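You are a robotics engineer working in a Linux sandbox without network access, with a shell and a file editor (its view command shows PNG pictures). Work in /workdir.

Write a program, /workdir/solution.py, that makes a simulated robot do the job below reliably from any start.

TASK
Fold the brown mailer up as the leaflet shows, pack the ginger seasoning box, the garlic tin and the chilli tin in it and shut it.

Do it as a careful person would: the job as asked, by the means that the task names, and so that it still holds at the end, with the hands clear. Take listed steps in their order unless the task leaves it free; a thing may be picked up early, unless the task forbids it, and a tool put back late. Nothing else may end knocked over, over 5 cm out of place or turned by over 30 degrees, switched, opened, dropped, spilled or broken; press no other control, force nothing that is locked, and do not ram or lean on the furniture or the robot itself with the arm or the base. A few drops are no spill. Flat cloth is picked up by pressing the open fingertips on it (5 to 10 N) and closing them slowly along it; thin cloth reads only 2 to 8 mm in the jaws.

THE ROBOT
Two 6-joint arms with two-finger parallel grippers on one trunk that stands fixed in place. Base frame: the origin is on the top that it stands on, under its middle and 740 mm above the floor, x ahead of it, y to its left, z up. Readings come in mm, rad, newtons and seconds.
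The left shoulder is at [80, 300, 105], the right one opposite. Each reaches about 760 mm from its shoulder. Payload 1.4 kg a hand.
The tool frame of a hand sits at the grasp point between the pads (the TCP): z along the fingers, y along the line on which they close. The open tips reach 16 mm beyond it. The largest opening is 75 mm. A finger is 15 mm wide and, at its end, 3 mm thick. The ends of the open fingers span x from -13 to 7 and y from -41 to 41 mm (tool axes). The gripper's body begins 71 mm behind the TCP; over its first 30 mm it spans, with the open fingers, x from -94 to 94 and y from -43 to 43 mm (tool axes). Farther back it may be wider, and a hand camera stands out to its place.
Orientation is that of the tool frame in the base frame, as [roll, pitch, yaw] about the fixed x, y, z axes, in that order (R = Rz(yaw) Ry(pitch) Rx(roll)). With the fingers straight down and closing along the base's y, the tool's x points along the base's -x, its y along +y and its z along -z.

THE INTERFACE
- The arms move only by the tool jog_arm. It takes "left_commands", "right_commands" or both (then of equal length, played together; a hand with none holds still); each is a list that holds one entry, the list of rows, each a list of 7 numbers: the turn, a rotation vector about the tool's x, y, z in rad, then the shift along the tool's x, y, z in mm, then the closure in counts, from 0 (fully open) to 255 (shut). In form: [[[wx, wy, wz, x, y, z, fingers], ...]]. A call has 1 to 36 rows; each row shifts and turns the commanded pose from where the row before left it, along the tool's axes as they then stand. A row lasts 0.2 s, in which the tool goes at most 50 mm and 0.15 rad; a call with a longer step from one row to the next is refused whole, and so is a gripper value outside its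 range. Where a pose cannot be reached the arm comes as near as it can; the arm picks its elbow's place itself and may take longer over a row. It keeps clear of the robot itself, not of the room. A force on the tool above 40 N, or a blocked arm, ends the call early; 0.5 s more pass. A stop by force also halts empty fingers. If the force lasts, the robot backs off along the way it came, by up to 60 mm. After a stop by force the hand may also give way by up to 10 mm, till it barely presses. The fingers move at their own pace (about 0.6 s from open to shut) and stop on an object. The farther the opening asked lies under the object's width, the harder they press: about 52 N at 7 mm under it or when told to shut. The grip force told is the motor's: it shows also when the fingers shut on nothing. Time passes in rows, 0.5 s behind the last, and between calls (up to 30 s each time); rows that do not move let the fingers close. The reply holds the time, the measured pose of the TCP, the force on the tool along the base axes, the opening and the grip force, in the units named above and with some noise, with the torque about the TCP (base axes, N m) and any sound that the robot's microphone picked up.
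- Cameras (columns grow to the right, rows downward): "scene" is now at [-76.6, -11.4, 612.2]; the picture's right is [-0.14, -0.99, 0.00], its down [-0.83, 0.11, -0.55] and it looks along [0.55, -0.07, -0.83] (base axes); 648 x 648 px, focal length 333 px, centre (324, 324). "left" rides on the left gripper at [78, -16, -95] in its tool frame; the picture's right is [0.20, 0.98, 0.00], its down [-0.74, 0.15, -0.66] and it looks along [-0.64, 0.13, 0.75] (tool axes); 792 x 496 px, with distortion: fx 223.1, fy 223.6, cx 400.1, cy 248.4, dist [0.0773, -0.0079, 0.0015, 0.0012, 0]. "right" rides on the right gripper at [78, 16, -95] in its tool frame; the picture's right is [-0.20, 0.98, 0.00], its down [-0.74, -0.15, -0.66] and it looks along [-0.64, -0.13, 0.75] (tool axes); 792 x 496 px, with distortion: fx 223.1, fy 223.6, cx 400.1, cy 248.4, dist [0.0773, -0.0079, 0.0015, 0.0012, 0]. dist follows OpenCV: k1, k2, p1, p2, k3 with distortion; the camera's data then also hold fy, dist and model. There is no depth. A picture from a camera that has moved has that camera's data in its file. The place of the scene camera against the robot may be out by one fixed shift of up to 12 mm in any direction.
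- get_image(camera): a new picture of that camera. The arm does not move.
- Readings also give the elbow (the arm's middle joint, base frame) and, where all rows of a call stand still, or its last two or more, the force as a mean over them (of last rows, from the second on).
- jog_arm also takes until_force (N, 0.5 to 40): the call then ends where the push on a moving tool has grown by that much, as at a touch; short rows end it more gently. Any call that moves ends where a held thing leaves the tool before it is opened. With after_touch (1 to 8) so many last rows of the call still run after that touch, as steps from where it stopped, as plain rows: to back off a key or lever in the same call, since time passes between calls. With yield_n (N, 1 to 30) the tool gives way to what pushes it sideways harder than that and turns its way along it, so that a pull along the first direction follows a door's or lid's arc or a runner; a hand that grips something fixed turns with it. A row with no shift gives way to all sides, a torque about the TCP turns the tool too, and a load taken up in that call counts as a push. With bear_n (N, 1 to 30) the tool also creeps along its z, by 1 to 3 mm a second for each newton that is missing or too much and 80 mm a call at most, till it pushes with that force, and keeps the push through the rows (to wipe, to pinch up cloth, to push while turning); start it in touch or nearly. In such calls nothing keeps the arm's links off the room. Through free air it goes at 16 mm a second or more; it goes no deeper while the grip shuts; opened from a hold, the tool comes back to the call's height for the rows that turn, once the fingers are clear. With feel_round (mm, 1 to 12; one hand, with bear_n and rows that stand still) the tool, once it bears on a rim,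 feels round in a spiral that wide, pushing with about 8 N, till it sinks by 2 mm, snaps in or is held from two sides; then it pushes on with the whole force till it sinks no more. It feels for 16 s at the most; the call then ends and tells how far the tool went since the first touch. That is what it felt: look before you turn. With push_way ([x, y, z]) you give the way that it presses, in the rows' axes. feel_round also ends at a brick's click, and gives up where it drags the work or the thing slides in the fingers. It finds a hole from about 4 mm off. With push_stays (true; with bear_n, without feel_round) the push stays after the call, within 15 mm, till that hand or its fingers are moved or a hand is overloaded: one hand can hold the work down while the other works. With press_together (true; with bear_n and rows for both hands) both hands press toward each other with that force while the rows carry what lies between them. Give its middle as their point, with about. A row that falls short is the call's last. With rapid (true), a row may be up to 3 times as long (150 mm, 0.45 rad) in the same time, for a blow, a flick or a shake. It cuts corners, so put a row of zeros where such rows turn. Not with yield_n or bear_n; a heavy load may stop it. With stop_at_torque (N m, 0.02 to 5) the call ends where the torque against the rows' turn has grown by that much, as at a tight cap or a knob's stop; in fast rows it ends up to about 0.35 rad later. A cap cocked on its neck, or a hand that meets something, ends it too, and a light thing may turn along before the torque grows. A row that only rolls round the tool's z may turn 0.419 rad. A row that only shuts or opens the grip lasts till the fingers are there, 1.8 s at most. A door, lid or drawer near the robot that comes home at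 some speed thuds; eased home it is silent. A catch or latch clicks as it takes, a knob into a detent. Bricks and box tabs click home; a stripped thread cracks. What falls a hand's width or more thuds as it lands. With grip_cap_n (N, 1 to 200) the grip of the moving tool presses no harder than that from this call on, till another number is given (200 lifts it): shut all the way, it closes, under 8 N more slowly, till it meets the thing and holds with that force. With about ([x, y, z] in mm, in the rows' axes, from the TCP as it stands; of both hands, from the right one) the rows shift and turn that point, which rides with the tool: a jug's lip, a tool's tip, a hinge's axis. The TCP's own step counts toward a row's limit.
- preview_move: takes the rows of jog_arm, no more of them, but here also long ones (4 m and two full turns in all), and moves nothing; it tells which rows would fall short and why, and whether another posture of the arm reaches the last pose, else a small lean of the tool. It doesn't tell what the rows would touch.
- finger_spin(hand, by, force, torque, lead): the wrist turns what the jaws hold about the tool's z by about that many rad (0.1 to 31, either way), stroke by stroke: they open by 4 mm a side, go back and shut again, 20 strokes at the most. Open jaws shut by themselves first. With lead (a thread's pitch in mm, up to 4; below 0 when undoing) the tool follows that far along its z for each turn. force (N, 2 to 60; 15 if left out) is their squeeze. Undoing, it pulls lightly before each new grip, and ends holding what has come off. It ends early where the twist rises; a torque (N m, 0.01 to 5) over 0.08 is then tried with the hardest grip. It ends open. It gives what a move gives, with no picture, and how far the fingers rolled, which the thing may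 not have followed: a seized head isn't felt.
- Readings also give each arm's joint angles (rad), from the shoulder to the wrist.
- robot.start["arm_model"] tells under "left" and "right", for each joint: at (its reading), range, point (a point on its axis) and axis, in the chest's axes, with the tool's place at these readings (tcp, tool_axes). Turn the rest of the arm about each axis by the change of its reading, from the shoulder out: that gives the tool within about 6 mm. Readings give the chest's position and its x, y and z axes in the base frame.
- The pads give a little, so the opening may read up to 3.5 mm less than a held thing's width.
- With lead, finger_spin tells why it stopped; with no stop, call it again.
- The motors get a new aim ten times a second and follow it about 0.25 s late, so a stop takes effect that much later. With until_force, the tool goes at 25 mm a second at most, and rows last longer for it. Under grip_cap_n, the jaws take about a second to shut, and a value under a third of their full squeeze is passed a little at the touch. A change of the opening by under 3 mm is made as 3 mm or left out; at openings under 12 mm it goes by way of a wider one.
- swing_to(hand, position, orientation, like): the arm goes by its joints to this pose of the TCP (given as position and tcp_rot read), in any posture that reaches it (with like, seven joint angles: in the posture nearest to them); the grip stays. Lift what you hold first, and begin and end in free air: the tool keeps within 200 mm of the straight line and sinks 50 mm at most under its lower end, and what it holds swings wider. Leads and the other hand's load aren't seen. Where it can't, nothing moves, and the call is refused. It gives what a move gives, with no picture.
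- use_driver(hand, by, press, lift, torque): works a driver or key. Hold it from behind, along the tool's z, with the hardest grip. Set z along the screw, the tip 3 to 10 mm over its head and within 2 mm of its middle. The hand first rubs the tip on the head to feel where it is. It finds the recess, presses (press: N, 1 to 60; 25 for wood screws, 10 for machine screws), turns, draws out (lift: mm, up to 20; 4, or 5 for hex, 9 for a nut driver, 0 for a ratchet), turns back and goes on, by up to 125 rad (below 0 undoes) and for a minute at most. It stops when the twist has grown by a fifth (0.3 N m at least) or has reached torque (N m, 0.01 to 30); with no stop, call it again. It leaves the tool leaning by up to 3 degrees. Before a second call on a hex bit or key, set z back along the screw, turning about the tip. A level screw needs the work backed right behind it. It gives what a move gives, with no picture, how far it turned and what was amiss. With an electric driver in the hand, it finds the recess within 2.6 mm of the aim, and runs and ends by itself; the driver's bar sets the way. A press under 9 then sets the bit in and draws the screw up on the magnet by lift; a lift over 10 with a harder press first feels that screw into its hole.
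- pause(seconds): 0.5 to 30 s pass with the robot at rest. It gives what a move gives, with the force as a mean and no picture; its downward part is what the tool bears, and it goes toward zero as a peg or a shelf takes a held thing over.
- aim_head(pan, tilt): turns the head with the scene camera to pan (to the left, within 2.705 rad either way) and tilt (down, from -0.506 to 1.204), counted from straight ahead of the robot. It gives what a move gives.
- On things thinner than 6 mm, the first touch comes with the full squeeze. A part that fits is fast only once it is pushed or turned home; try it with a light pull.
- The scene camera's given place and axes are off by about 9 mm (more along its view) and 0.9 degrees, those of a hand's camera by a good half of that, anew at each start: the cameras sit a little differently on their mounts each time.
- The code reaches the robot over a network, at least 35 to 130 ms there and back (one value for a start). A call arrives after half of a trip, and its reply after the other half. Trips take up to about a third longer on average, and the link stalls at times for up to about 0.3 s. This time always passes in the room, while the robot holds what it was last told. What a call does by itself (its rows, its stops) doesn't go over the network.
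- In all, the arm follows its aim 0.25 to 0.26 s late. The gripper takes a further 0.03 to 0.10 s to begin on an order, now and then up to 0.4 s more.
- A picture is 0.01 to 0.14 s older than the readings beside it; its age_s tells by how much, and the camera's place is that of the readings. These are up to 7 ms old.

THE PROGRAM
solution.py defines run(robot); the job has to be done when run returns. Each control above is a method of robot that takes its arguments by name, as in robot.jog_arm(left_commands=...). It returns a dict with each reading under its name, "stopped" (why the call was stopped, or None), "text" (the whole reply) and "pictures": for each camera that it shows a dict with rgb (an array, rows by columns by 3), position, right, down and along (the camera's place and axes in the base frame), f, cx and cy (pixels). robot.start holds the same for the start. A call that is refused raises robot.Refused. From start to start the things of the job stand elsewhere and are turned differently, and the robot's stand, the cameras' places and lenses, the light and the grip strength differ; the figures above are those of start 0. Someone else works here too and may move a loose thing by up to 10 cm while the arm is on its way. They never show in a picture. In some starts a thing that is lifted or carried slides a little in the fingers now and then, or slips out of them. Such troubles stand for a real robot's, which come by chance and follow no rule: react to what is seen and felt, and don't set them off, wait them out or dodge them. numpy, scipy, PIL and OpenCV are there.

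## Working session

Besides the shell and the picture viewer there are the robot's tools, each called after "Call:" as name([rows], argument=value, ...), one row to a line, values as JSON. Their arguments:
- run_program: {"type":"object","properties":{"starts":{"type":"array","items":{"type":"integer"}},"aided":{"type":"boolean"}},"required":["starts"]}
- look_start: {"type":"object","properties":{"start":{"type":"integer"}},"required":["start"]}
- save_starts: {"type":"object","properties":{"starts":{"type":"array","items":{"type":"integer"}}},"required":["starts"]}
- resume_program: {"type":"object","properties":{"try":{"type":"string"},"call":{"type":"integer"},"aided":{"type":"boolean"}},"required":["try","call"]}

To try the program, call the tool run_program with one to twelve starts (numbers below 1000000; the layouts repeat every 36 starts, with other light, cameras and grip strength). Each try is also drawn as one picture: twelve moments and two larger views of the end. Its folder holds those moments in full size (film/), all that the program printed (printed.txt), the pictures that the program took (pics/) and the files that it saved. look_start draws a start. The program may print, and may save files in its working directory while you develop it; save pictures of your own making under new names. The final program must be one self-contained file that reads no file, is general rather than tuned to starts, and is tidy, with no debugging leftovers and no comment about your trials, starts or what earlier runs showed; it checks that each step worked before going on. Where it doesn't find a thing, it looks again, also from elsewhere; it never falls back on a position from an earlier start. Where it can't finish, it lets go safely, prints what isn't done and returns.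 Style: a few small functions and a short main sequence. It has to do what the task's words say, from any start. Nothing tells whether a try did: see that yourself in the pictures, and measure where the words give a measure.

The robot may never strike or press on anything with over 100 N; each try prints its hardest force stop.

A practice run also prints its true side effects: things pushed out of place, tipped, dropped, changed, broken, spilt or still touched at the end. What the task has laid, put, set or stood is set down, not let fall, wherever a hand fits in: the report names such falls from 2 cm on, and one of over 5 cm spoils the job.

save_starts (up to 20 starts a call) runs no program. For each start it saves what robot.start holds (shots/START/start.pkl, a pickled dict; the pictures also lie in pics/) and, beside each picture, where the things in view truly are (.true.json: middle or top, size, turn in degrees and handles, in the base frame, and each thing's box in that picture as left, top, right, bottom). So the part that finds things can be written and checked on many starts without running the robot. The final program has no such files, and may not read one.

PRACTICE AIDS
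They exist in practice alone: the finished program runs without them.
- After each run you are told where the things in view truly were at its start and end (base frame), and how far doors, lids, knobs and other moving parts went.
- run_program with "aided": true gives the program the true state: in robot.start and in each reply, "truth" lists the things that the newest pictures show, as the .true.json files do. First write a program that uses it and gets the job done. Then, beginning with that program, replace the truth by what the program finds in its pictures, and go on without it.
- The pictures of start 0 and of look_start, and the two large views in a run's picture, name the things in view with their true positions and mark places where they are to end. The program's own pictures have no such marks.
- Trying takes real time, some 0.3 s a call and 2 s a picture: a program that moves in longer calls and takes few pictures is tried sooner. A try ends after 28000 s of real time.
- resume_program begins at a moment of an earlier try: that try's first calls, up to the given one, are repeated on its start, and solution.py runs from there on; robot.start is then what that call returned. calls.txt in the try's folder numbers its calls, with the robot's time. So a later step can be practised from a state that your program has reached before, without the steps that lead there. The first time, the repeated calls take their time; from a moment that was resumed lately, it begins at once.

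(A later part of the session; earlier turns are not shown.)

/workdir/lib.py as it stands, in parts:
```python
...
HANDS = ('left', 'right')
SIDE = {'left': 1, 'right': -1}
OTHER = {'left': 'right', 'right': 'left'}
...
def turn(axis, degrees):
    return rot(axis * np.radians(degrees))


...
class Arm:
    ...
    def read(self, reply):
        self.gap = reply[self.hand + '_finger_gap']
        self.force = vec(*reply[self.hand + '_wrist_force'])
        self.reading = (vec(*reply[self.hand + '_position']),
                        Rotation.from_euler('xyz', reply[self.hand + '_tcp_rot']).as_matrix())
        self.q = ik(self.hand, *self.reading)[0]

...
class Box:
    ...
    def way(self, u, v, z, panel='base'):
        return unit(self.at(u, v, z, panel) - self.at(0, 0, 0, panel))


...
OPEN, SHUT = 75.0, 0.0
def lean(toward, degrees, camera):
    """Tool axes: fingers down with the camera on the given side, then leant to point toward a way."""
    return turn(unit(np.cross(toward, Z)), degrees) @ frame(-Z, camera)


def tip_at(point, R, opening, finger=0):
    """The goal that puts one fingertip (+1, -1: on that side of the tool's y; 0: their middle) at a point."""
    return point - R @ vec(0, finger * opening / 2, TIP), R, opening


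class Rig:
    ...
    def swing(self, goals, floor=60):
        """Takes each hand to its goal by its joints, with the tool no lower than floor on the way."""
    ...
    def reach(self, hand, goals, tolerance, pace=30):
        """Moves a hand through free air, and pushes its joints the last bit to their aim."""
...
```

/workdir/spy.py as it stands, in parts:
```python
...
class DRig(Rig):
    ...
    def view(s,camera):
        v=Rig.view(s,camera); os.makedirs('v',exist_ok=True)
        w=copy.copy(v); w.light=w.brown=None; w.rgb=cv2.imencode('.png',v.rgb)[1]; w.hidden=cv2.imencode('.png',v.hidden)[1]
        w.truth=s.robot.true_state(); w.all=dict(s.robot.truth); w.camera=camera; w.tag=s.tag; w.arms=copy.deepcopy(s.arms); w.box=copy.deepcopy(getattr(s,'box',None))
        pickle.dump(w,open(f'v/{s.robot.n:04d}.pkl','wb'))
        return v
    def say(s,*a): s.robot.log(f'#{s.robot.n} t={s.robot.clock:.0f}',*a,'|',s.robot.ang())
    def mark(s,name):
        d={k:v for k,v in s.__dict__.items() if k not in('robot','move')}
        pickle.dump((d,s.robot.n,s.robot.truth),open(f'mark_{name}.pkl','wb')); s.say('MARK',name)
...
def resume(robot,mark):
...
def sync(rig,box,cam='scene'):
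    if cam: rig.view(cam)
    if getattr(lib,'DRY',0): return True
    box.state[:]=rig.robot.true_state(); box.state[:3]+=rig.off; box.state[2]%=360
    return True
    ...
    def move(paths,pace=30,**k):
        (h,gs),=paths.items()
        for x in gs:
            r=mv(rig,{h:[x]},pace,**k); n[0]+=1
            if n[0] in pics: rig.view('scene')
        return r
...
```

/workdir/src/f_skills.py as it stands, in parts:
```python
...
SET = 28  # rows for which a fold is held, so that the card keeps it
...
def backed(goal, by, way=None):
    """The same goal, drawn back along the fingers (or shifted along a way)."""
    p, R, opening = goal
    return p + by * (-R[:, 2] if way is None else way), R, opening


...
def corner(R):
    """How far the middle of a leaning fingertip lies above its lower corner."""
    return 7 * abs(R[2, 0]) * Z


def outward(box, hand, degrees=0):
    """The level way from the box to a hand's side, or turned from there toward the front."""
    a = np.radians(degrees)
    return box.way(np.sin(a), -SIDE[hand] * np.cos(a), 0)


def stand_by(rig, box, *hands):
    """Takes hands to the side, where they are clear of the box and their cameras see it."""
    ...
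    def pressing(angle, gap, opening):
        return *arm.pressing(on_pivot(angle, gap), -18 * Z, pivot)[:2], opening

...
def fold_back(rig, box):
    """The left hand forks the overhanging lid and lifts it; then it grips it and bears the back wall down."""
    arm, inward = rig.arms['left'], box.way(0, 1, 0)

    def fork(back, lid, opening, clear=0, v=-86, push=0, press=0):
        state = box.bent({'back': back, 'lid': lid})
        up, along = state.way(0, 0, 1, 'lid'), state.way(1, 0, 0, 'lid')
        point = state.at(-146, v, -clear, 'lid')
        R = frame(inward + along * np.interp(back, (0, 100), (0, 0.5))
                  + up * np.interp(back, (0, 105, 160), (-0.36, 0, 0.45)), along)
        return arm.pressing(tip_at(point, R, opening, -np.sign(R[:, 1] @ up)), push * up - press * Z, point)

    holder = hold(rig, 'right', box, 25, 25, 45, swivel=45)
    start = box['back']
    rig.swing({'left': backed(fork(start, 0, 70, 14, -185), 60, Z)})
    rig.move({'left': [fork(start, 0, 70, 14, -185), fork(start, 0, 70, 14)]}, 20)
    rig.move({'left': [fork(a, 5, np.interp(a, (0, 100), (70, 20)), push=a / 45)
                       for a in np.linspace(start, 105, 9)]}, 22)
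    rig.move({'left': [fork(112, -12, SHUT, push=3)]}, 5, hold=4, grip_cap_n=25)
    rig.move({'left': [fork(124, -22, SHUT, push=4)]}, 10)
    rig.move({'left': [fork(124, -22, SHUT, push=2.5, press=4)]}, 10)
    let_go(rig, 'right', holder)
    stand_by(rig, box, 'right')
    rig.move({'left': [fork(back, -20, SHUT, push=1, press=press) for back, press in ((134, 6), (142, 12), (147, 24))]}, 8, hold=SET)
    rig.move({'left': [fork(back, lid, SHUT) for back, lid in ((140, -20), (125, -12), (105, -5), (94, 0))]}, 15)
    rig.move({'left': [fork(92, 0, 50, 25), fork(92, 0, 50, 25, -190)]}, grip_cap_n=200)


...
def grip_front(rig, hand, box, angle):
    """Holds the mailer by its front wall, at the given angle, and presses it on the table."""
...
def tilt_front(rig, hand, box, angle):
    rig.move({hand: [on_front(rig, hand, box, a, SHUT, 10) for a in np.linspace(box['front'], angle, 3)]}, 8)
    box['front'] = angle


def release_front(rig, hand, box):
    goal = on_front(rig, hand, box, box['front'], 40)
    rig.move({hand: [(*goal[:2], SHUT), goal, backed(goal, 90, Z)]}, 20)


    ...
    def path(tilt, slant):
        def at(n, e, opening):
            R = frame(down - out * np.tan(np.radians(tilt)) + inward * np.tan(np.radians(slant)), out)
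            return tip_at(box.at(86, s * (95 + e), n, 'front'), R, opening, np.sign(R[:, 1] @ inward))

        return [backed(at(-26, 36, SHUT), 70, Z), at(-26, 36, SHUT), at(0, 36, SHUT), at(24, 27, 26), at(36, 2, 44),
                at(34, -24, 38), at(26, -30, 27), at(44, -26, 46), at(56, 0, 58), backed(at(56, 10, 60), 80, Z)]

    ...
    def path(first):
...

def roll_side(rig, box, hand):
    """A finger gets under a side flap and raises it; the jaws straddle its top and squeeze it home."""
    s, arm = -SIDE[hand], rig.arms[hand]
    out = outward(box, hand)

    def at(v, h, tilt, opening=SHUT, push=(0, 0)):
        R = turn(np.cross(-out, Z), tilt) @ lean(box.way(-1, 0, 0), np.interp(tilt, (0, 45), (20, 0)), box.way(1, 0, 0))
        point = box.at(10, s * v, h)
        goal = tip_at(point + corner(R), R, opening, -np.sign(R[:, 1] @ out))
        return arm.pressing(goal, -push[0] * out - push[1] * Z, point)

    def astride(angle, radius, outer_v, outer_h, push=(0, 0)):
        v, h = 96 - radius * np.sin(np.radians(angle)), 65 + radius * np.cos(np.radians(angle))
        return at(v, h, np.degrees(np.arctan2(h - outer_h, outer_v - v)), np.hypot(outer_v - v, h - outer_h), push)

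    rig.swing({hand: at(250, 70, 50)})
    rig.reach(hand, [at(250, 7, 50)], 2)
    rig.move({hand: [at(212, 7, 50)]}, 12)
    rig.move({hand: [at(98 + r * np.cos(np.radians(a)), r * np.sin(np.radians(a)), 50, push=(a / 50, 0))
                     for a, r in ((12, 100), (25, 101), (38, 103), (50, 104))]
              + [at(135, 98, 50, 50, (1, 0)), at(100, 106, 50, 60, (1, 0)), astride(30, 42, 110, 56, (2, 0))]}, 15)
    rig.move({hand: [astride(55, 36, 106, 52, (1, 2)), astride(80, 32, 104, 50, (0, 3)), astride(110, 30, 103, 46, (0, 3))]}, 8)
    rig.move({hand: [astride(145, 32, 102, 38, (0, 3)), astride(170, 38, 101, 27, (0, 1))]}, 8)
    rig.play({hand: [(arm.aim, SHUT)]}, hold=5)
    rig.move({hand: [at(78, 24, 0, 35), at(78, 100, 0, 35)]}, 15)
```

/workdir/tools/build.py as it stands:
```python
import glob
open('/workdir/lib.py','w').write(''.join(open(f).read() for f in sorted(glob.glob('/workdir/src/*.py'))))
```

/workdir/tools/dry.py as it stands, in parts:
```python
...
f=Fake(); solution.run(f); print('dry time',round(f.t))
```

```bash
cd /workdir && python3 - <<'E'
import re
p='src/f_skills.py'; s=open(p).read()
i=s.index('def roll_side')
s=s[:i]+'''def roll_side(rig, box, hand):
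    """A finger gets under a side flap and raises it; the jaws straddle its top and squeeze its tabs to the slots."""
    s, arm = -SIDE[hand], rig.arms[hand]
    out = outward(box, hand)

    def at(v, h, tilt, opening=SHUT, push=(0, 0)):
        R = turn(np.cross(-out, Z), tilt) @ lean(box.way(-1, 0, 0), np.interp(tilt, (0, 45), (20, 0)), box.way(1, 0, 0))
        point = box.at(4, s * v, h)
        goal = tip_at(point + corner(R), R, opening, -np.sign(R[:, 1] @ out))
        return arm.pressing(goal, -push[0] * out - push[1] * Z, point)

    def astride(angle, radius, outer_v, outer_h, push=(0, 0)):
        v, h = 96 - radius * np.sin(np.radians(angle)), 65 + radius * np.cos(np.radians(angle))
        return at(v, h, np.degrees(np.arctan2(h - outer_h, outer_v - v)), np.hypot(outer_v - v, h - outer_h), push)

    def jaws(h, opening, press=0):
        return *at(90, h, 0, 10, (0, press))[:2], opening

    rig.swing({hand: at(250, 70, 50)})
    rig.reach(hand, [at(250, 7, 50)], 2)
    rig.move({hand: [at(212, 7, 50)]}, 12)
    rig.move({hand: [at(98 + r * np.cos(np.radians(a)), r * np.sin(np.radians(a)), 50, push=(a / 50, 0))
                     for a, r in ((12, 100), (25, 101), (38, 103), (50, 104))]
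              + [at(135, 98, 50, 50, (1, 0)), at(100, 106, 50, 60, (1, 0)), astride(30, 42, 110, 56, (2, 0))]}, 15)
    rig.move({hand: [astride(55, 36, 106, 52, (1, 2)), astride(80, 32, 104, 50, (0, 3)),
                     astride(110, 30, 103, 46, (0, 3)), astride(135, 34, 103, 36, (0, 2)),
                     at(66, 33, 0, 38), at(66, 25, 0, 38)]}, 8)
    rig.move({hand: [at(80, 24, 0, 22), jaws(23, 10), jaws(22, SHUT, 3)]}, 4, hold=SET)
    rig.move({hand: [jaws(23, 14), jaws(24, 30)]}, 3)
    rig.move({hand: [jaws(100, 30)]}, 15)


def seat_side(rig, box, hand):
    """A fingertip presses on the top of a rolled side till its tabs click into the slots."""
    arm, point = rig.arms[hand], box.at(0, -SIDE[hand] * 94, 68)
    R = lean(box.way(-1, 0, 0), 20, box.way(1, 0, 0))
    goal = tip_at(point + corner(R), R, SHUT)
    rig.swing({hand: backed(goal, 40, Z)}, 130)
    rig.reach(hand, [backed(goal, 6, Z)], 1.5)
    rig.move({hand: [goal, arm.pressing(goal, -26 * Z, point)]}, 4, hold=2)
    rig.move({hand: [backed(goal, 3, Z), backed(goal, 50, Z)]}, 15)
'''
s=s.replace("((134, 6), (142, 12), (147, 24))","((134, 6), (142, 12), (147, 24), (151, 32))")
open(p,'w').write(s)
E
python3 tools/build.py
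cat > solution.py <<'E'
import sys; sys.path.insert(0,'/workdir')
from spy import *
@guarded
def run(robot):
    rig=resume(robot,f'/workdir/runs/021_start20/mark_levered.pkl'); box=rig.box; sync(rig,box)
    def step(tag,f,*a):
        rig.tag=tag; r=f(rig,box,*a); return r
    def see(h,n=None): stand_by(rig,box,h); sync(rig,box,h); sync(rig,box); n and rig.mark(n)
    stand_by(rig,box,*HANDS)
    step('back',fold_back); see('left'); see('right','back')
    for h in ('right','left'):
        o=OTHER[h]; rig.tag='grip'; grip_front(rig,o,box,78); sync(rig,box)
        step('fe',fold_front_ear,h); see(h); step('be',fold_back_ear,h); see(h,'ears'+h)
        if h=='right': release_front(rig,o,box); see(o)
    for h in ('left','right'):
        o=OTHER[h]
        if h=='right': rig.tag='grip'; grip_front(rig,o,box,89); sync(rig,box)
        else: step('raise',raise_back,h); see(h); tilt_front(rig,o,box,89); sync(rig,box)
        rig.mark('ready'+h)
        step('roll',roll_side,h); sync(rig,box); rig.view(h); rig.mark('rolled'+h); step('seat',seat_side,h); see(h)
        release_front(rig,o,box); see(o,'seated'+h)
E
python3 tools/dry.py 20; tail -3 /tmp/dry_start20/log.txt | cut -c1-200
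```

```text
dry time 276
#274 seat L(208,59,130) e(-2,0,0) F(-1,-1,0) g40  | T(246,115,2)15 
#275 seat L(241,277,156) e(-1,2,1) F(-1,-1,0) g75  | T(246,115,2)15 
#277 t=276 MARK seatedright | T(246,115,2)15 
```

Call:
resume_program(try="021_start20", call=145, aided=true)

```text
start 20: the program ran to its end; ended at 612 s after 132 calls; force stops 0; side effects: none; picture: runs/042_start20/film.png
truly, at the start (base frame, mm): brown mailer middle [246.0, 115.0, 2.0], turned 105.0 degrees; ginger seasoning box middle [297.0, 403.0, 17.0], turned 33.0 degrees; brown mailer inside top [243.0, 114.0, 3.0], turned 105.0 degrees; garlic tin middle [248.0, 478.0, 17.0], turned 33.0 degrees; chilli tin middle [199.0, 553.0, 17.0], turned 33.0 degrees; brown mailer right front ear middle [300.0, 253.0, 2.0], turned to -0.0 degrees (shut 90.0, open 0.0); brown mailer front wall middle [331.0, 137.0, 2.0], turned to 0.0 degrees (shut 90.0, open 0.0); brown mailer right outer wall middle [213.0, 241.0, 2.0], turned to -0.0 degrees (shut 90.0, open 0.0); brown mailer right wall top middle [204.0, 274.0, 2.0], turned to 0.0 degrees (shut 90.0, open 0.0); brown mailer right inner wall middle [196.0, 307.0, 2.0], turned to 0.0 degrees (shut 90.0, open 0.0); white prep board middle [248.0, 478.0, 4.0], turned 33.0 degrees; brown mailer left inner wall middle [297.0, -78.0, 2.0], turned to 0.0 degrees (shut 90.0, open 0.0); brown mailer left wall top middle [288.0, -44.0, 2.0], turned to 0.0 degrees (shut 90.0, open 0.0); brown mailer left front ear middle [361.0, 21.0, 2.0], turned to -0.0 degrees (shut 90.0, open 0.0); brown mailer right back ear middle [132.0, 209.0, 2.0], turned to 0.0 degrees (shut 90.0, open 0.0); brown mailer left outer wall middle [280.0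, -11.0, 2.0], turned to -0.0 degrees (shut 90.0, open 0.0)
truly, at the end (base frame, mm): brown mailer middle [338.0, 11.0, 2.0], turned -88.0 degrees; ginger seasoning box middle [300.0, 404.0, 17.0], turned 34.0 degrees; brown mailer inside top [342.0, 11.0, 3.0], turned -88.0 degrees; garlic tin middle [250.0, 479.0, 17.0], turned 34.0 degrees; chilli tin middle [200.0, 554.0, 17.0], turned 34.0 degrees; brown mailer left wall top middle [332.0, 150.0, 54.0], turned to 31.4 degrees (shut 90.0, open 0.0); brown mailer right wall top middle [344.0, -127.0, 54.0], turned to 34.9 degrees (shut 90.0, open 0.0); brown mailer left inner wall middle [333.0, 123.0, 71.0], turned to 72.0 degrees (shut 90.0, open 0.0); brown mailer right inner wall middle [342.0, -99.0, 69.0], turned to 70.9 degrees (shut 90.0, open 0.0); brown mailer left lid wing middle [415.0, 124.0, 117.0], turned to -8.9 degrees (shut 90.0, open 0.0); brown mailer left outer wall middle [333.0, 130.0, 26.0], turned to 50.5 degrees (shut 90.0, open 0.0); brown mailer left front ear middle [287.0, 105.0, 40.0], turned to 89.0 degrees (shut 90.0, open 0.0); brown mailer right lid wing middle [420.0, -96.0, 118.0], turned to -0.3 degrees (shut 90.0, open 0.0); brown mailer right outer wall middle [343.0, -107.0, 26.0], turned to 50.8 degrees (shut 90.0, open 0.0); brown mailer right front ear middle [295.0, -86.0, 40.0], turned to 88.7 degrees (shut 90.0, open 0.0); brown mailer left back ear middle [369.0, 110.0, 34.0], turned to 83.7 degrees (shut 90.0, open 0.0)
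truly, parts that move: brown mailer right front ear turns from 90 (shut) to 0 (open) degrees: -0 at the start, -0 to 152.2 on the way, 88.7 at the end; brown mailer front wall turns from 90 (shut) to 0 (open) degrees: 0 at the start, 0 to 89.3 on the way, 64.4 at the end; brown mailer right outer wall turns from 90 (shut) to 0 (open) degrees: -0 at the start, -0 to 90.4 on the way, 50.8 at the end; brown mailer right wall top turns from 90 (shut) to 0 (open) degrees: 0 at the start, -0.4 to 66.1 on the way, 34.9 at the end; brown mailer right inner wall turns from 90 (shut) to 0 (open) degrees: 0 at the start, 0 to 120.6 on the way, 70.9 at the end; brown mailer left inner wall turns from 90 (shut) to 0 (open) degrees: 0 at the start, 0 to 130.6 on the way, 72 at the end; brown mailer left wall top turns from 90 (shut) to 0 (open) degrees: 0 at the start, -0.4 to 57.7 on the way, 31.4 at the end; brown mailer left front ear turns from 90 (shut) to 0 (open) degrees: -0 at the start, -0 to 154.4 on the way, 89 at the end
```

```bash
cd /workdir && cut -c1-200 runs/042_start20/log.txt | sed -e 's/ wi[+-][=?][-0-9]*//g' | awk 'NR>=10'
```

```text
#156 back L(291,94,80) e(15,-4,9) F(-2,8,12) g2  | T(267,9,2)179 fr=61 ba=115 li=-10 in+?10 in-?11
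#157 back R(243,-19,11) e(1,-1,0) F(-1,-1,0) g0  | T(266,7,2)179 fr=61 ba=115 li=-10 in+?10 in-?11
#158 back R(207,-51,130) e(1,2,2) F(0,1,-1) g0  | T(263,6,2)178 fr?61 ba=112 li=-7 in+?10 in-=11
#159 back R(242,-261,155) e(0,0,0) F(0,0,0) g75  | T(263,5,2)179 fr=61 ba=112 li=-7 in+?10 in-=11
#161 back L(242,95,34) e(38,-50,47) F(1,-5,15) g4  | T(259,4,2)177 fr=61 ba=157 li=-23 in+=10 be-=-58 in-=11
#162 back L(322,94,88) e(2,2,-2) F(-2,-1,-1) g2  | T(284,3,3)186 t1 fr=61 ba=99 li=-6 in+=10 be-=-29 in-=11
#163 back L(326,195,90) e(2,0,-1) F(-1,-2,-1) g50  | T(283,3,2)186 fr?61 ba?99 li=-6 in+=10 be-=-29 in-=11
#164 back L(242,273,155) e(0,-1,1) F(0,0,-2) g74  | T(283,3,2)186 fr?61 ba?99 li?-6 in+=10 be-=-29 in-=11
#167 back R(246,-266,154) e(0,0,-1) F(-1,0,0) g75  | T(283,3,2)186 fr?61 ba?99 li?-6 in+=10 be-=-29 in-=11
#169 t=376 MARK back | T(283,3,2)186 fr?61 ba?99 li?-6 in+=10 be-=-29 in-=11
#170 grip L(204,45,125) e(1,1,0) F(1,-1,0) g40  | T(283,3,2)186 fr=61 ba=91 li=-6 in+=10 be-=-29 in-=11
#171 grip L(205,47,35) e(1,2,0) F(-1,0,1) g40  | T(283,3,2)186 fr=61 ba=91 li=-6 in+=10 be-=-29 in-=11
#172 grip L(205,46,35) e(1,2,0) F(-1,0,2) g2  | T(284,3,2)186 fr=60 ba=90 li=-6 in+=10 be-=-29 in-=11
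#173 grip L(216,46,37) e(13,-17,12) F(-2,-1,13) g2  | T(286,1,2)187 fr=77 ba=89 li=-6 in+=10 be-=-29 in-=11
#176 fe R(214,-143,94) e(-1,-1,-1) F(1,2,1) g0  | T(286,1,2)186 fr=77 ba=89 li?-6 in+=10 be-=-29 in-=11
#178 fe R(245,-75,32) e(1,-3,0) F(0,-1,1) g27  | T(290,4,2)189 fr=77 ba=88 li?-6 fe+=152 be+=-29 in+=10 be-=-29 in-?11
#179 fe R(264,-107,116) e(2,2,1) F(0,0,-1) g61  | T(290,4,2)188 fr=77 ba=88 li?-6 fe+=89 be+=-29 in+?10 be-=-29 in-?11
#180 fe R(249,-269,154) e(0,0,0) F(0,-1,-1) g75  | T(290,4,2)188 fr=77 ba=88 li=-7 fe+=89 be+?-29 in+=10 be-=-29 in-=11
#184 be R(417,-158,52) e(1,0,-1) F(-3,0,0) g0  | T(290,4,2)188 fr=77 ba=88 li?-7 fe+?89 be+=-29 in+=10 be-=-29 in-=11
#186 be R(330,-54,17) e(-3,0,-2) F(-2,0,1) g0  | T(290,4,2)188 fr=77 ba=79 li=-7 fe+=89 be+=142 in+=10 be-?-29 in-?11
#187 be R(343,-181,56) e(4,-2,-1) F(-2,1,0) g0  | T(290,4,2)188 fr=77 ba=78 li?-7 fe+=89 be+=83 in+=10 be-=-29 in-?11
#188 be R(253,-266,154) e(1,-1,0) F(0,0,-2) g75  | T(290,4,2)188 fr=77 ba=78 li=-7 fe+=89 be+=83 in+=10 be-=-29 in-=11
#190 t=428 MARK earsright | T(290,4,2)188 fr=77 ba=78 li=-7 fe+=89 be+=83 in+=10 be-=-29 in-=11
#191 be L(223,41,131) e(4,-3,2) F(1,-1,-2) g40  | T(295,4,2)187 fr=64 ba=80 li=-7 fe+=89 be+?83 in+=10 be-=-26 in-=11
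#192 be L(254,270,153) e(1,0,-1) F(-1,1,-1) g75  | T(295,4,2)187 fr?64 ba?80 li?-7 fe+=89 be+=83 in+=10 be-=-26 in-=11
#195 grip R(230,-59,126) e(0,-1,0) F(0,0,1) g40  | T(295,4,2)187 fr=64 ba=80 li=-7 fe+=89 be+=83 in+?10 be-?-26 in-=11
#196 grip R(230,-60,36) e(0,-1,0) F(-1,-1,1) g40  | T(295,4,2)187 fr=64 ba=80 li=-7 fe+=89 be+=83 in+=10 be-?-26 in-=11
#197 grip R(231,-60,36) e(0,-1,0) F(0,0,0) g2  | T(295,4,2)187 fr=64 ba=80 li=-7 fe+=89 be+=83 in+=10 be-?-26 in-=11
#198 grip R(239,-59,36) e(11,14,11) F(-3,-3,13) g2  | T(296,5,2)187 fr=77 ba=80 li=-7 fe+=89 be+=83 in+=10 be-?-26 in-=11
#201 fe L(190,122,95) e(-1,0,1) F(0,-2,0) g0  | T(296,5,2)187 fr=78 ba=80 li?-7 fe+=89 be+=83 in+=10 be-?-26 in-=11
#203 fe L(238,63,32) e(1,2,0) F(0,2,0) g27  | T(300,3,2)185 fr=78 ba=80 li?-7 fe+=89 be+=83 in+?10 fe-=154 be-=-26 in-=11
#204 fe L(247,99,116) e(2,-3,1) F(0,-1,-1) g58  | T(300,3,2)185 fr=78 ba=80 li?-7 fe+=89 be+=83 in+=10 fe-=90 be-?-26 in-?11
#205 fe L(259,271,155) e(0,-1,0) F(-2,1,-1) g75  | T(300,4,2)185 fr=78 ba=80 li=-7 fe+=89 be+=83 in+=10 fe-=90 be-?-26 in-=11
#209 be L(383,192,47) e(0,1,-1) F(0,0,2) g0  | T(300,4,2)185 fr=78 ba=80 li?-7 fe+=89 be+=83 in+?10 fe-?90 be-=-26 in-=11
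#211 be L(327,67,21) e(-3,-1,-2) F(-3,0,1) g0  | T(300,4,2)185 fr=78 ba=76 li=-7 fe+=89 be+=83 in+?10 fe-=90 be-=144 in-?11
#212 be L(311,191,60) e(5,1,0) F(-2,-1,0) g0  | T(300,4,2)185 fr=78 ba?76 li?-7 fe+=89 be+=83 in+?10 fe-=90 be-=84 in-=11
#213 be L(262,270,155) e(-1,-1,1) F(0,1,-1) g75  | T(300,4,2)185 fr=78 ba=74 li=-7 fe+=89 be+=83 in+=10 fe-=90 be-?84 in-=11
#215 t=484 MARK earsleft | T(300,4,2)185 fr=78 ba=74 li=-7 fe+=89 be+=83 in+=10 fe-=90 be-?84 in-=11
#217 raise L(397,210,113) e(0,1,-1) F(-3,-1,-1) g0  | T(300,4,2)185 fr=78 ba=74 li?-7 fe+=89 be+=83 in+=10 fe-=90 be-=84 in-=11
#218 raise L(349,105,105) e(6,0,-1) F(3,0,1) g0  | T(299,4,3)186 t1 fr=79 ba=92 fe+=89 be+=83 in+?10 fe-=90 be-=84 in-?11
#219 raise L(397,193,90) e(1,1,-1) F(-2,-1,0) g0  | T(299,4,2)186 fr=78 ba=92 li=-6 fe+=89 be+=83 in+?10 fe-?90 be-=84 in-=11
#220 raise L(262,270,153) e(-1,-1,-1) F(0,-1,-1) g75  | T(299,5,2)186 fr=78 ba=92 li=-6 fe+=89 be+=83 in+=10 fe-=90 be-?84 in-=11
#223 raise R(250,-55,38) e(7,12,8) F(-2,0,13) g2  | T(300,7,2)186 fr=89 ba=91 li=-6 fe+=89 be+=83 in+=10 fe-=90 be-?84 in-=11
#224 t=499 MARK readyleft | T(300,7,2)186 fr=89 ba=91 li=-6 fe+=89 be+=83 in+=10 fe-=90 be-?84 in-=11
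#225 roll L(267,253,70) e(-1,0,0) F(0,0,1) g0  | T(300,7,2)186 fr=89 ba=91 li=-6 fe+=89 be+=83 in+?10 fe-?90 be-?84 in-=11
#226 roll L(267,253,6) e(-2,-1,-1) F(0,0,1) g0  | T(300,7,2)186 fr=89 ba=91 li=-6 fe+=89 be+=83 in+?10 fe-?90 be-?84 in-=11
#227 roll L(270,216,5) e(-3,0,-2) F(1,4,0) g0  | T(300,7,2)186 fr=89 ba=91 li?-6 fe+=89 be+=83 in+?10 fe-=90 be-=84 ou-=2 to-=4 in-=17
#228 roll L(286,94,81) e(0,-1,0) F(-3,5,4) g57  | T(301,5,2)185 fr=89 ba?91 li?-6 fe+=89 be+=83 in+?10 fe-=90 be-=90 ou-=90 to-=9 in-=24
#230 roll L(287,86,28) e(0,-3,0) F(-1,-1,3) g37  | T(301,5,2)185 fr=89 ba=86 li?-6 fe+=89 be+=83 in+?10 fe-=89 be-=89 ou-=89 to-=17 in-=131
#231 roll L(287,97,24) e(3,-3,2) F(-1,-1,12) g8  | T(301,5,2)185 fr=89 ba=87 li?-6 fe+=89 be+=83 in+?10 fe-=90 be-=90 ou-=90 to-=58 in-=122
#232 roll L(289,94,27) e(2,-5,1) F(0,0,-2) g31  | T(301,5,2)185 fr=89 ba=87 li?-6 fe+=89 be+=83 in+?10 fe-=89 be-=89 ou-=89 to-=46 in-=114
#233 roll L(289,97,101) e(3,-2,-1) F(0,-1,-1) g30  | T(300,5,2)185 fr=89 ba?87 li=-10 fe+=89 be+=83 in+?10 fe-=89 be-=84 ou-=52 to-=32 in-=72
#235 t=531 MARK rolledleft | T(300,5,2)185 fr=89 ba=87 li=-10 fe+=89 be+=83 in+?10 fe-=89 be-?84 ou-=52 to-=32 in-=72
#236 seat L(293,96,109) e(1,-1,-1) F(-2,1,-2) g0  | T(300,5,2)185 fr=89 ba=87 li=-10 fe+=89 be+=83 in+?10 fe-=89 be-?84 ou-=52 to-=32 in-=72
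#237 seat L(290,97,75) e(-2,0,-1) F(0,-1,2) g0  | T(300,5,2)185 fr=89 ba=86 li=-10 fe+=89 be+=83 in+?10 fe-=89 be-?84 ou-=52 to-=33 in-=78
#238 seat L(292,97,75) e(0,0,-1) F(0,-1,1) g0  | T(300,5,2)185 fr=89 ba=86 li=-10 fe+=89 be+=83 in+?10 fe-=89 be-?84 ou-=52 to-=33 in-=79
#239 seat L(288,100,61) e(13,-7,8) F(-1,1,24) g0  | T(300,5,2)185 fr=89 ba=87 li=-10 fe+=89 be+=83 in+?10 fe-=89 be-?84 ou-=50 to-=34 in-=86
#240 seat L(295,96,120) e(3,-1,-1) F(1,-1,-2) g0  | T(300,5,2)185 fr=89 ba=87 li=-10 fe+=89 be+=83 in+?10 fe-=89 be-?84 ou-=51 to-=32 in-=72
#241 seat L(263,270,154) e(0,-1,-1) F(2,0,0) g75  | T(300,5,2)185 fr=89 ba=87 li=-10 fe+=89 be+=83 in+=10 fe-=89 be-?84 ou-?51 to-=32 in-=72
#244 seat R(250,-50,131) e(1,4,1) F(-1,0,-2) g40  | T(308,10,2)187 fr=64 ba=85 li=-9 fe+=89 be+=83 in+?10 fe-?89 be-?84 ou-?51 to-=31 in-=72
#245 seat R(263,-265,154) e(0,-1,0) F(0,0,0) g74  | T(308,10,2)187 fr?64 ba?85 li?-9 fe+=89 be+=83 in+=10 fe-=89 be-?84 ou-=50 to-=31 in-=72
#247 t=548 MARK seatedleft | T(308,10,2)187 fr?64 ba?85 li?-9 fe+=89 be+?83 in+=10 fe-=89 be-=84 ou-=50 to-=31 in-=72
#248 grip L(229,51,126) e(-1,1,-1) F(0,-1,2) g40  | T(308,10,2)187 fr=64 ba=85 li=-9 fe+=89 be+?83 in+=10 fe-=89 be-=84 ou-=50 to-=31 in-=72
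#249 grip L(228,50,35) e(-1,0,-1) F(1,0,1) g40  | T(308,10,2)187 fr=64 ba=85 li=-9 fe+=89 be+?83 in+=10 fe-=89 be-=84 ou-=50 to-=31 in-=72
#250 grip L(230,50,36) e(0,-1,-1) F(-1,0,2) g2  | T(307,10,2)187 fr=64 ba=85 li=-9 fe+=89 be+=83 in+?10 fe-=89 be-=84 ou-=50 to-=31 in-=72
#251 grip L(263,53,40) e(25,-14,12) F(-6,0,14) g2  | T(330,8,4)186 t3 fr=79 ba=85 li=-9 fe+=89 be+=83 in+?10 fe-=89 be-=84 ou-=50 to-=31 in-=72
#252 t=560 MARK readyright | T(330,8,4)186 t3 fr=79 ba=85 li=-9 fe+=89 be+=83 in+?10 fe-=89 be-=84 ou-=50 to-=31 in-=72
#253 roll R(356,-244,69) e(1,-2,-1) F(-3,1,0) g0  | T(331,8,4)186 t3 fr=79 ba=85 li?-9 fe+=89 be+?83 in+=10 fe-=89 be-=84 ou-=50 to-=31 in-=72
#254 roll R(355,-243,7) e(-1,-1,0) F(-1,0,1) g0  | T(331,8,4)186 t3 fr=79 ba=85 li?-9 fe+=89 be+?83 in+=10 fe-=89 be-=84 ou-=50 to-=31 in-=72
#255 roll R(350,-206,4) e(-1,-2,-2) F(-1,-2,-1) g0  | T(331,8,4)186 t3 fr=79 ba?85 li?-9 fe+=89 be+=83 to+=3 in+=15 fe-=89 be-=84 ou-=50 to-=31 in-=72
#256 roll R(334,-86,79) e(-3,-2,-1) F(0,-2,0) g56  | T(332,9,4)186 t2 fr=79 ba?85 li?-9 fe+=90 be+=90 ou+=90 to+=10 in+=24 fe-=89 be-?84 ou-=50 to-=31 in-=72
#258 roll R(337,-75,29) e(0,3,2) F(0,1,2) g38  | T(333,9,4)186 t2 fr=79 ba?85 li?-9 fe+=89 be+=89 ou+=88 to+=64 in+=82 fe-=89 be-=84 ou-=50 to-=31 in-=72
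#259 roll R(338,-88,26) e(3,2,4) F(-2,2,11) g8  | T(335,10,3)186 t2 fr=80 ba?85 li?-9 fe+=90 be+=90 ou+=90 to+=59 in+=121 fe-=89 be-=84 ou-=50 to-=31 in-=72
#260 roll R(339,-85,28) e(2,3,1) F(-2,2,-1) g30  | T(335,9,3)186 t2 fr=80 ba?85 li?-9 fe+=89 be+=89 ou+=90 to+=48 in+=112 fe-=89 be-=84 ou-=50 to-=31 in-=72
#261 roll R(339,-88,103) e(1,1,0) F(0,1,-2) g30  | T(335,9,4)186 t2 fr=79 ba?85 li?-9 fe+=88 be+=83 ou+=52 to+=35 in+=71 fe-=89 be-?84 ou-=50 to-=31 in-=72
#263 t=592 MARK rolledright | T(335,9,4)186 t2 fr=79 ba?85 li?-9 fe+=88 be+=83 ou+=52 to+=35 in+=71 fe-=89 be-=84 ou-=50 to-=31 in-=72
#264 seat R(346,-87,110) e(0,-1,0) F(-3,0,-1) g0  | T(335,9,4)186 t2 fr=79 ba?85 li?-9 fe+=88 be+=83 ou+=52 to+=35 in+=71 fe-=89 be-=84 ou-=50 to-=31 in-=72
#265 seat R(345,-87,76) e(-2,-1,0) F(0,0,1) g0  | T(335,9,3)186 t2 fr=79 ba?85 li?-9 fe+=88 be+=83 ou+=52 to+=36 in+=74 fe-=89 be-=84 ou-=50 to-=31 in-=72
#266 seat R(346,-86,75) e(0,0,-2) F(1,0,0) g0  | T(335,9,3)186 t2 fr=79 ba?85 li?-9 fe+=88 be+=83 ou+=52 to+=37 in+=76 fe-=89 be-=84 ou-=50 to-=31 in-=72
#267 seat R(346,-85,75) e(0,1,-1) F(2,2,1) g0  | T(335,9,3)186 t2 fr=79 ba?85 li?-9 fe+=88 be+=83 ou+=52 to+=37 in+=76 fe-=89 be-=84 ou-=50 to-=31 in-=72
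#268 seat R(347,-86,75) e(0,0,-1) F(0,0,-1) g0  | T(335,9,3)186 t2 fr=79 ba?85 li?-9 fe+=88 be+=83 ou+=52 to+=37 in+=76 fe-=89 be-=84 ou-=50 to-=31 in-=72
#269 seat R(343,-88,62) e(16,10,13) F(0,0,24) g0  | T(334,9,3)185 t2 fr=79 ba?85 li?-9 fe+=94 be+=83 ou+=52 to+=38 in+=79 fe-=89 be-=84 ou-=50 to-=31 in-=72
#270 seat R(352,-87,123) e(4,-1,3) F(-2,-1,-2) g0  | T(335,9,3)186 t2 fr=79 ba?85 li?-9 fe+=89 be+=83 ou+=51 to+=35 in+=71 fe-=89 be-=84 ou-=50 to-=31 in-=72
#271 seat R(298,-262,155) e(0,-1,1) F(2,0,1) g75  | T(335,9,3)186 t2 fr=79 ba=84 li=-9 fe+=89 be+?83 ou+?51 to+=35 in+=71 fe-=89 be-=84 ou-=50 to-=31 in-=72
#274 seat L(270,48,130) e(3,-4,1) F(0,0,-1) g40  | T(338,11,2)182 fr=64 ba=84 li=-9 fe+=89 be+?83 ou+?51 to+=35 in+?71 fe-=89 be-=84 ou-=50 to-=31 in-=72
#275 seat L(297,276,153) e(-1,0,-1) F(0,1,0) g75  | T(338,11,2)182 fr?64 ba?84 li?-9 fe+=89 be+?83 ou+=51 to+=35 in+=71 fe-=89 be-=84 ou-=50 to-=31 in-=72
#277 t=612 MARK seatedright | T(338,11,2)182 fr?64 ba?84 li?-9 fe+=89 be+?83 ou+=51 to+=35 in+=71 fe-=89 be-=84 ou-=50 to-=31 in-=72
```

```bash
cd /workdir && ls runs/039_start20/v runs/042_start20/v; cat tools/v.py; python3 tools/v.py -n -c 230 200 480 450 -k 4 039_start20:210
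```

```text
runs/039_start20/v:
0202.pkl
0204.pkl
0210.pkl
0211.pkl
0215.pkl

runs/042_start20/v:
0146.pkl
0165.pkl
0166.pkl
0168.pkl
0169.pkl
0174.pkl
0181.pkl
0182.pkl
0189.pkl
0190.pkl
0193.pkl
0194.pkl
0199.pkl
0206.pkl
0207.pkl
0214.pkl
0215.pkl
0221.pkl
0222.pkl
0224.pkl
0234.pkl
0235.pkl
0242.pkl
0243.pkl
0246.pkl
0247.pkl
0252.pkl
0262.pkl
0263.pkl
0272.pkl
0273.pkl
0276.pkl
0277.pkl
"""v.py [-c x0 y0 x1 y1] [-k scale] [-n cols] [-o t|b|n overlay] run_start:call ..."""
import sys,os,glob; sys.path.insert(0,'/workdir'); os.makedirs('/tmp/x',exist_ok=True); os.chdir('/tmp/x')
from spy import *
from PIL import Image
a=sys.argv[1:]; crop=None; k=1; cols=2; ov='n'; ims=[]; gamma=1
while a:
    x=a.pop(0)
    if x=='-c': crop=[int(a.pop(0)) for _ in range(4)]
    elif x=='-k': k=float(a.pop(0))
    elif x=='-n': cols=int(a.pop(0))
    elif x=='-o': ov=a.pop(0)
    elif x=='-g': gamma=float(a.pop(0))
    else:
        r,cs=x.split(':'); n,s=r.split('_'); d=glob.glob(f'/workdir/runs/{int(n):03d}_start{s}')+glob.glob(f'/workdir/runs/{int(n):03d}_start{s}_*')
        for c in cs.split(','):
            v=load_view(f'{d[0]}/v/{int(c):04d}.pkl'); v.rgb=(255*(v.rgb/255)**gamma).astype(np.uint8); st={'n':None,'t':v.truth,'b':v.box.state if v.box else None}[ov]
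            if ov=='t' and v.box: st=np.r_[v.box.state[:3],st[3:]]
            im=draw(v,st,k)
            if ov!='n':
                for arm in v.arms.values():
                    p,R=arm.pose()
                    for sg in(1,-1):
                        for xx in(7,-7):
                            m=(v.project(p+R@vec(xx,sg*arm.gap/2,16))+.5)*k-.5
                            if abs(m).max()<3000: cv2.circle(im,tuple(m.round().astype(int).tolist()),2,(0,255,0) if xx>0 else (0,255,255),-1)
            if crop: im=im[int(crop[1]*k):int(crop[3]*k),int(crop[0]*k):int(crop[2]*k)]
            im=np.ascontiguousarray(im); cv2.putText(im,f'{s}:{c}',(4,16),0,.55,(255,255,0),1); ims.append(im)
H=max(i.shape[0] for i in ims); W=max(i.shape[1] for i in ims); ims=[np.pad(i,((0,H-i.shape[0]),(0,W-i.shape[1]),(0,0))) for i in ims]
while len(ims)%cols: ims.append(ims[0]*0)
Image.fromarray(np.vstack([np.hstack(ims[i:i+cols]) for i in range(0,len(ims),cols)])).save('/workdir/out/a.png')Traceback (most recent call last):
  File "/workdir/tools/v.py", line 10, in <module>
    elif x=='-n': cols=int(a.pop(0))
                       ~~~^^^^^^^^^^
ValueError: invalid literal for int() with base 10: '-c'
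```

```bash
cd /workdir && python3 tools/v.py -c 200 200 480 480 -k 2.6 -n 2 039_start20:204,210 042_start20:224,235
```

```text
Traceback (most recent call last):
  File "/workdir/tools/v.py", line 16, in <module>
    v=load_view(f'{d[0]}/v/{int(c):04d}.pkl'); v.rgb=(255*(v.rgb/255)**gamma).astype(np.uint8); st={'n':None,'t':v.truth,'b':v.box.state if v.box else None}[ov]
                   ~^^^
IndexError: list index out of range
```

View /workdir/out/a.png

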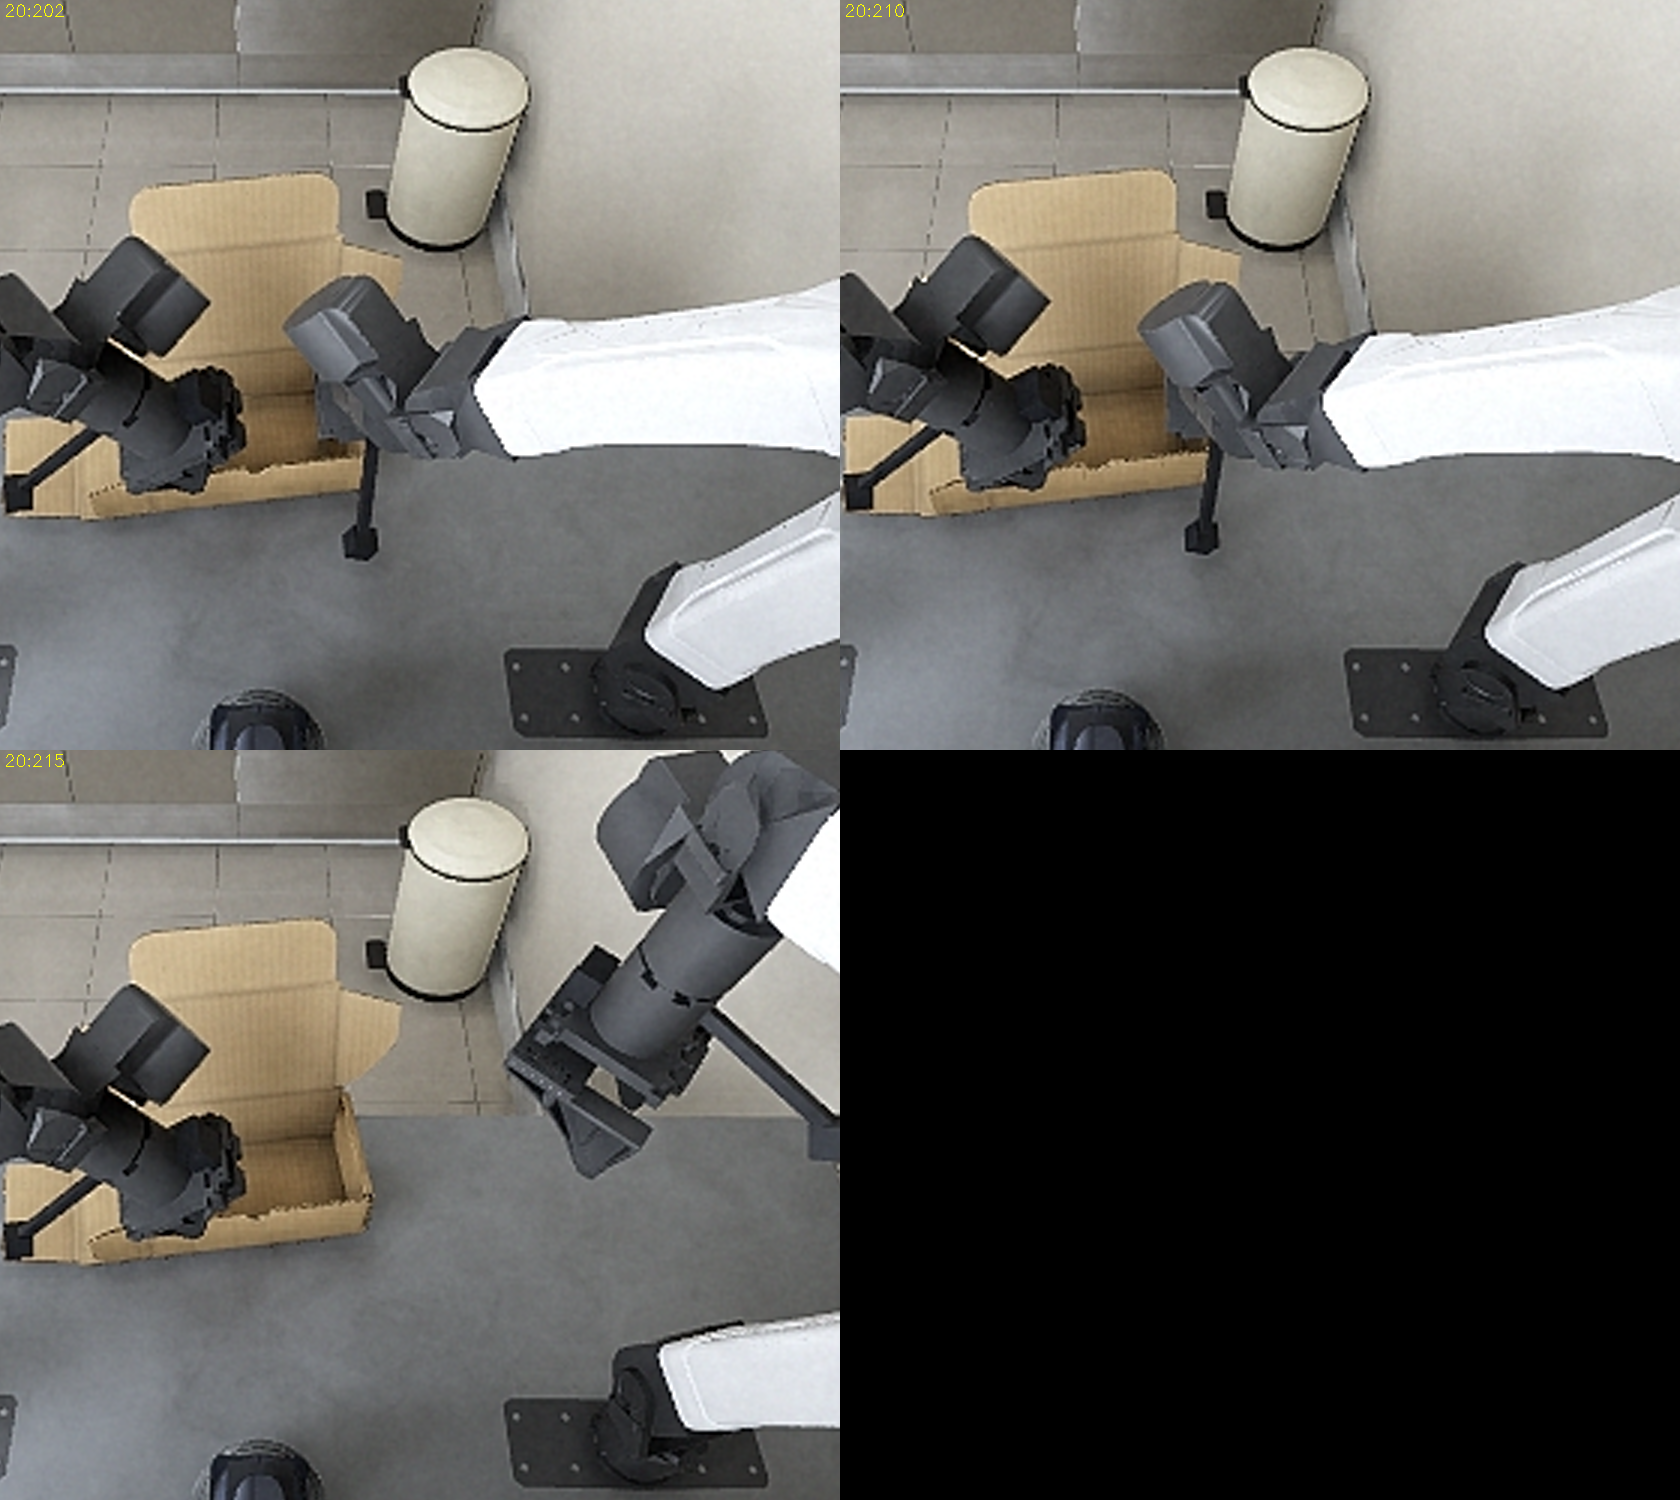

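```bash
cd /workdir
cat > solution.py <<'E'
import sys; sys.path.insert(0,'/workdir')
from spy import *
@guarded
def run(robot):
    rig=resume(robot,f'/workdir/runs/042_start20/mark_readyleft.pkl'); box=rig.box; sync(rig,box,None)
    hand='left'; s, arm = -SIDE[hand], rig.arms[hand]; out = outward(box, hand); rig.tag='roll'
    def at(v, h, tilt, opening=SHUT, push=(0, 0)):
        R = turn(np.cross(-out, Z), tilt) @ lean(box.way(-1, 0, 0), np.interp(tilt, (0, 45), (20, 0)), box.way(1, 0, 0))
        point = box.at(4, s * v, h)
        goal = tip_at(point + corner(R), R, opening, -np.sign(R[:, 1] @ out))
        return arm.pressing(goal, -push[0] * out - push[1] * Z, point)
    def astride(angle, radius, outer_v, outer_h, push=(0, 0)):
        v, h = 98 - radius * np.sin(np.radians(angle)), 65 + radius * np.cos(np.radians(angle))
        return at(v, h, np.degrees(np.arctan2(h - outer_h, outer_v - v)), np.hypot(outer_v - v, h - outer_h), push)
    def jaws(h, opening, press=0):
        return *at(90, h, 0, 10, (0, press))[:2], opening
    def clamp(u,h,ln,opening,press=0,v=None):
        R=lean(box.way(-1,0,0),ln,box.way(1,0,0)); point=box.at(u,s*(101-opening/2 if v is None else v),h)
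        return arm.pressing(tip_at(point+corner(R),R,opening),-press*Z,box.at(20,s*95,66))
    rig.swing({hand: at(250, 70, 50)})
    rig.reach(hand, [at(250, 7, 50)], 2)
    rig.move({hand: [at(212, 7, 50)]}, 12)
    rig.move({hand: [at(98 + r * np.cos(np.radians(a)), r * np.sin(np.radians(a)), 50, push=(a / 50, 0))
                     for a, r in ((12, 100), (25, 98), (38, 97), (50, 96))]
              + [at(135, 88, 50, 44, (1, 0)), at(100, 94, 50, 50, (1, 0))]}, 15)
    for g in [astride(25,29,112,56,(2,0)), astride(50, 30, 107, 52, (3, 2)), astride(75, 32, 105, 50, (2, 3)), astride(100, 34, 104, 48, (1, 4)), astride(125, 36, 104, 42, (0, 4))]: rig.move({hand:[g]},8)
    rig.move({hand:[astride(140, 40, 104, 36, (0, 3))]},8,hold=SET); rig.view('scene'); rig.mark('astride')
    for g in [at(66, 30, 0, 38), at(80, 24, 0, 22), jaws(23,14)]: rig.move({hand:[g]},5)
    rig.move({hand:[jaws(23,10)]},5,hold=2); rig.say('10')
    rig.move({hand:[jaws(23,0)]},5,hold=1); rig.say('shut')
    rig.move({hand:[jaws(23,14)]},5,hold=2); rig.move({hand:[jaws(23,24)]},5,hold=2); rig.mark('open')
    rig.move({hand: [clamp(-20,22,35,20),clamp(-44,24,48,20)]}, 8)
    rig.move({hand: [clamp(-44,24,48,12)]}, 5,hold=2)
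    for h,press in ((18,0),(14,0),(12,6),(12,12),(12,18)):
        rig.move({hand: [clamp(-44,h,48,12,press)]}, 4,hold=2)
    rig.view('scene'); rig.view('right')
    rig.move({hand: [clamp(-44,20,48,12),clamp(-44,22,48,30,0,95),clamp(-20,100,40,30,0,95)]}, 15); stand_by(rig,box,hand); sync(rig,box); rig.mark('rolled')
E
python3 tools/dry.py 20; tail -3 /tmp/dry_start20/log.txt | cut -c1-200
```

```text
dry time 55
#252 roll L(308,101,105) e(-2,-1,1) F(-1,-1,0) g30  | T(246,115,2)15 ba?91 li?-6 be-?84 wi-?-6
#253 roll L(262,273,155) e(-2,-1,1) F(-1,-1,0) g75  | T(246,115,2)15 ba?91 li?-6 be-?84 wi-?-6
#254 t=55 MARK rolled | T(246,115,2)15 ba?91 li?-6 be-?84 wi-?-6
```

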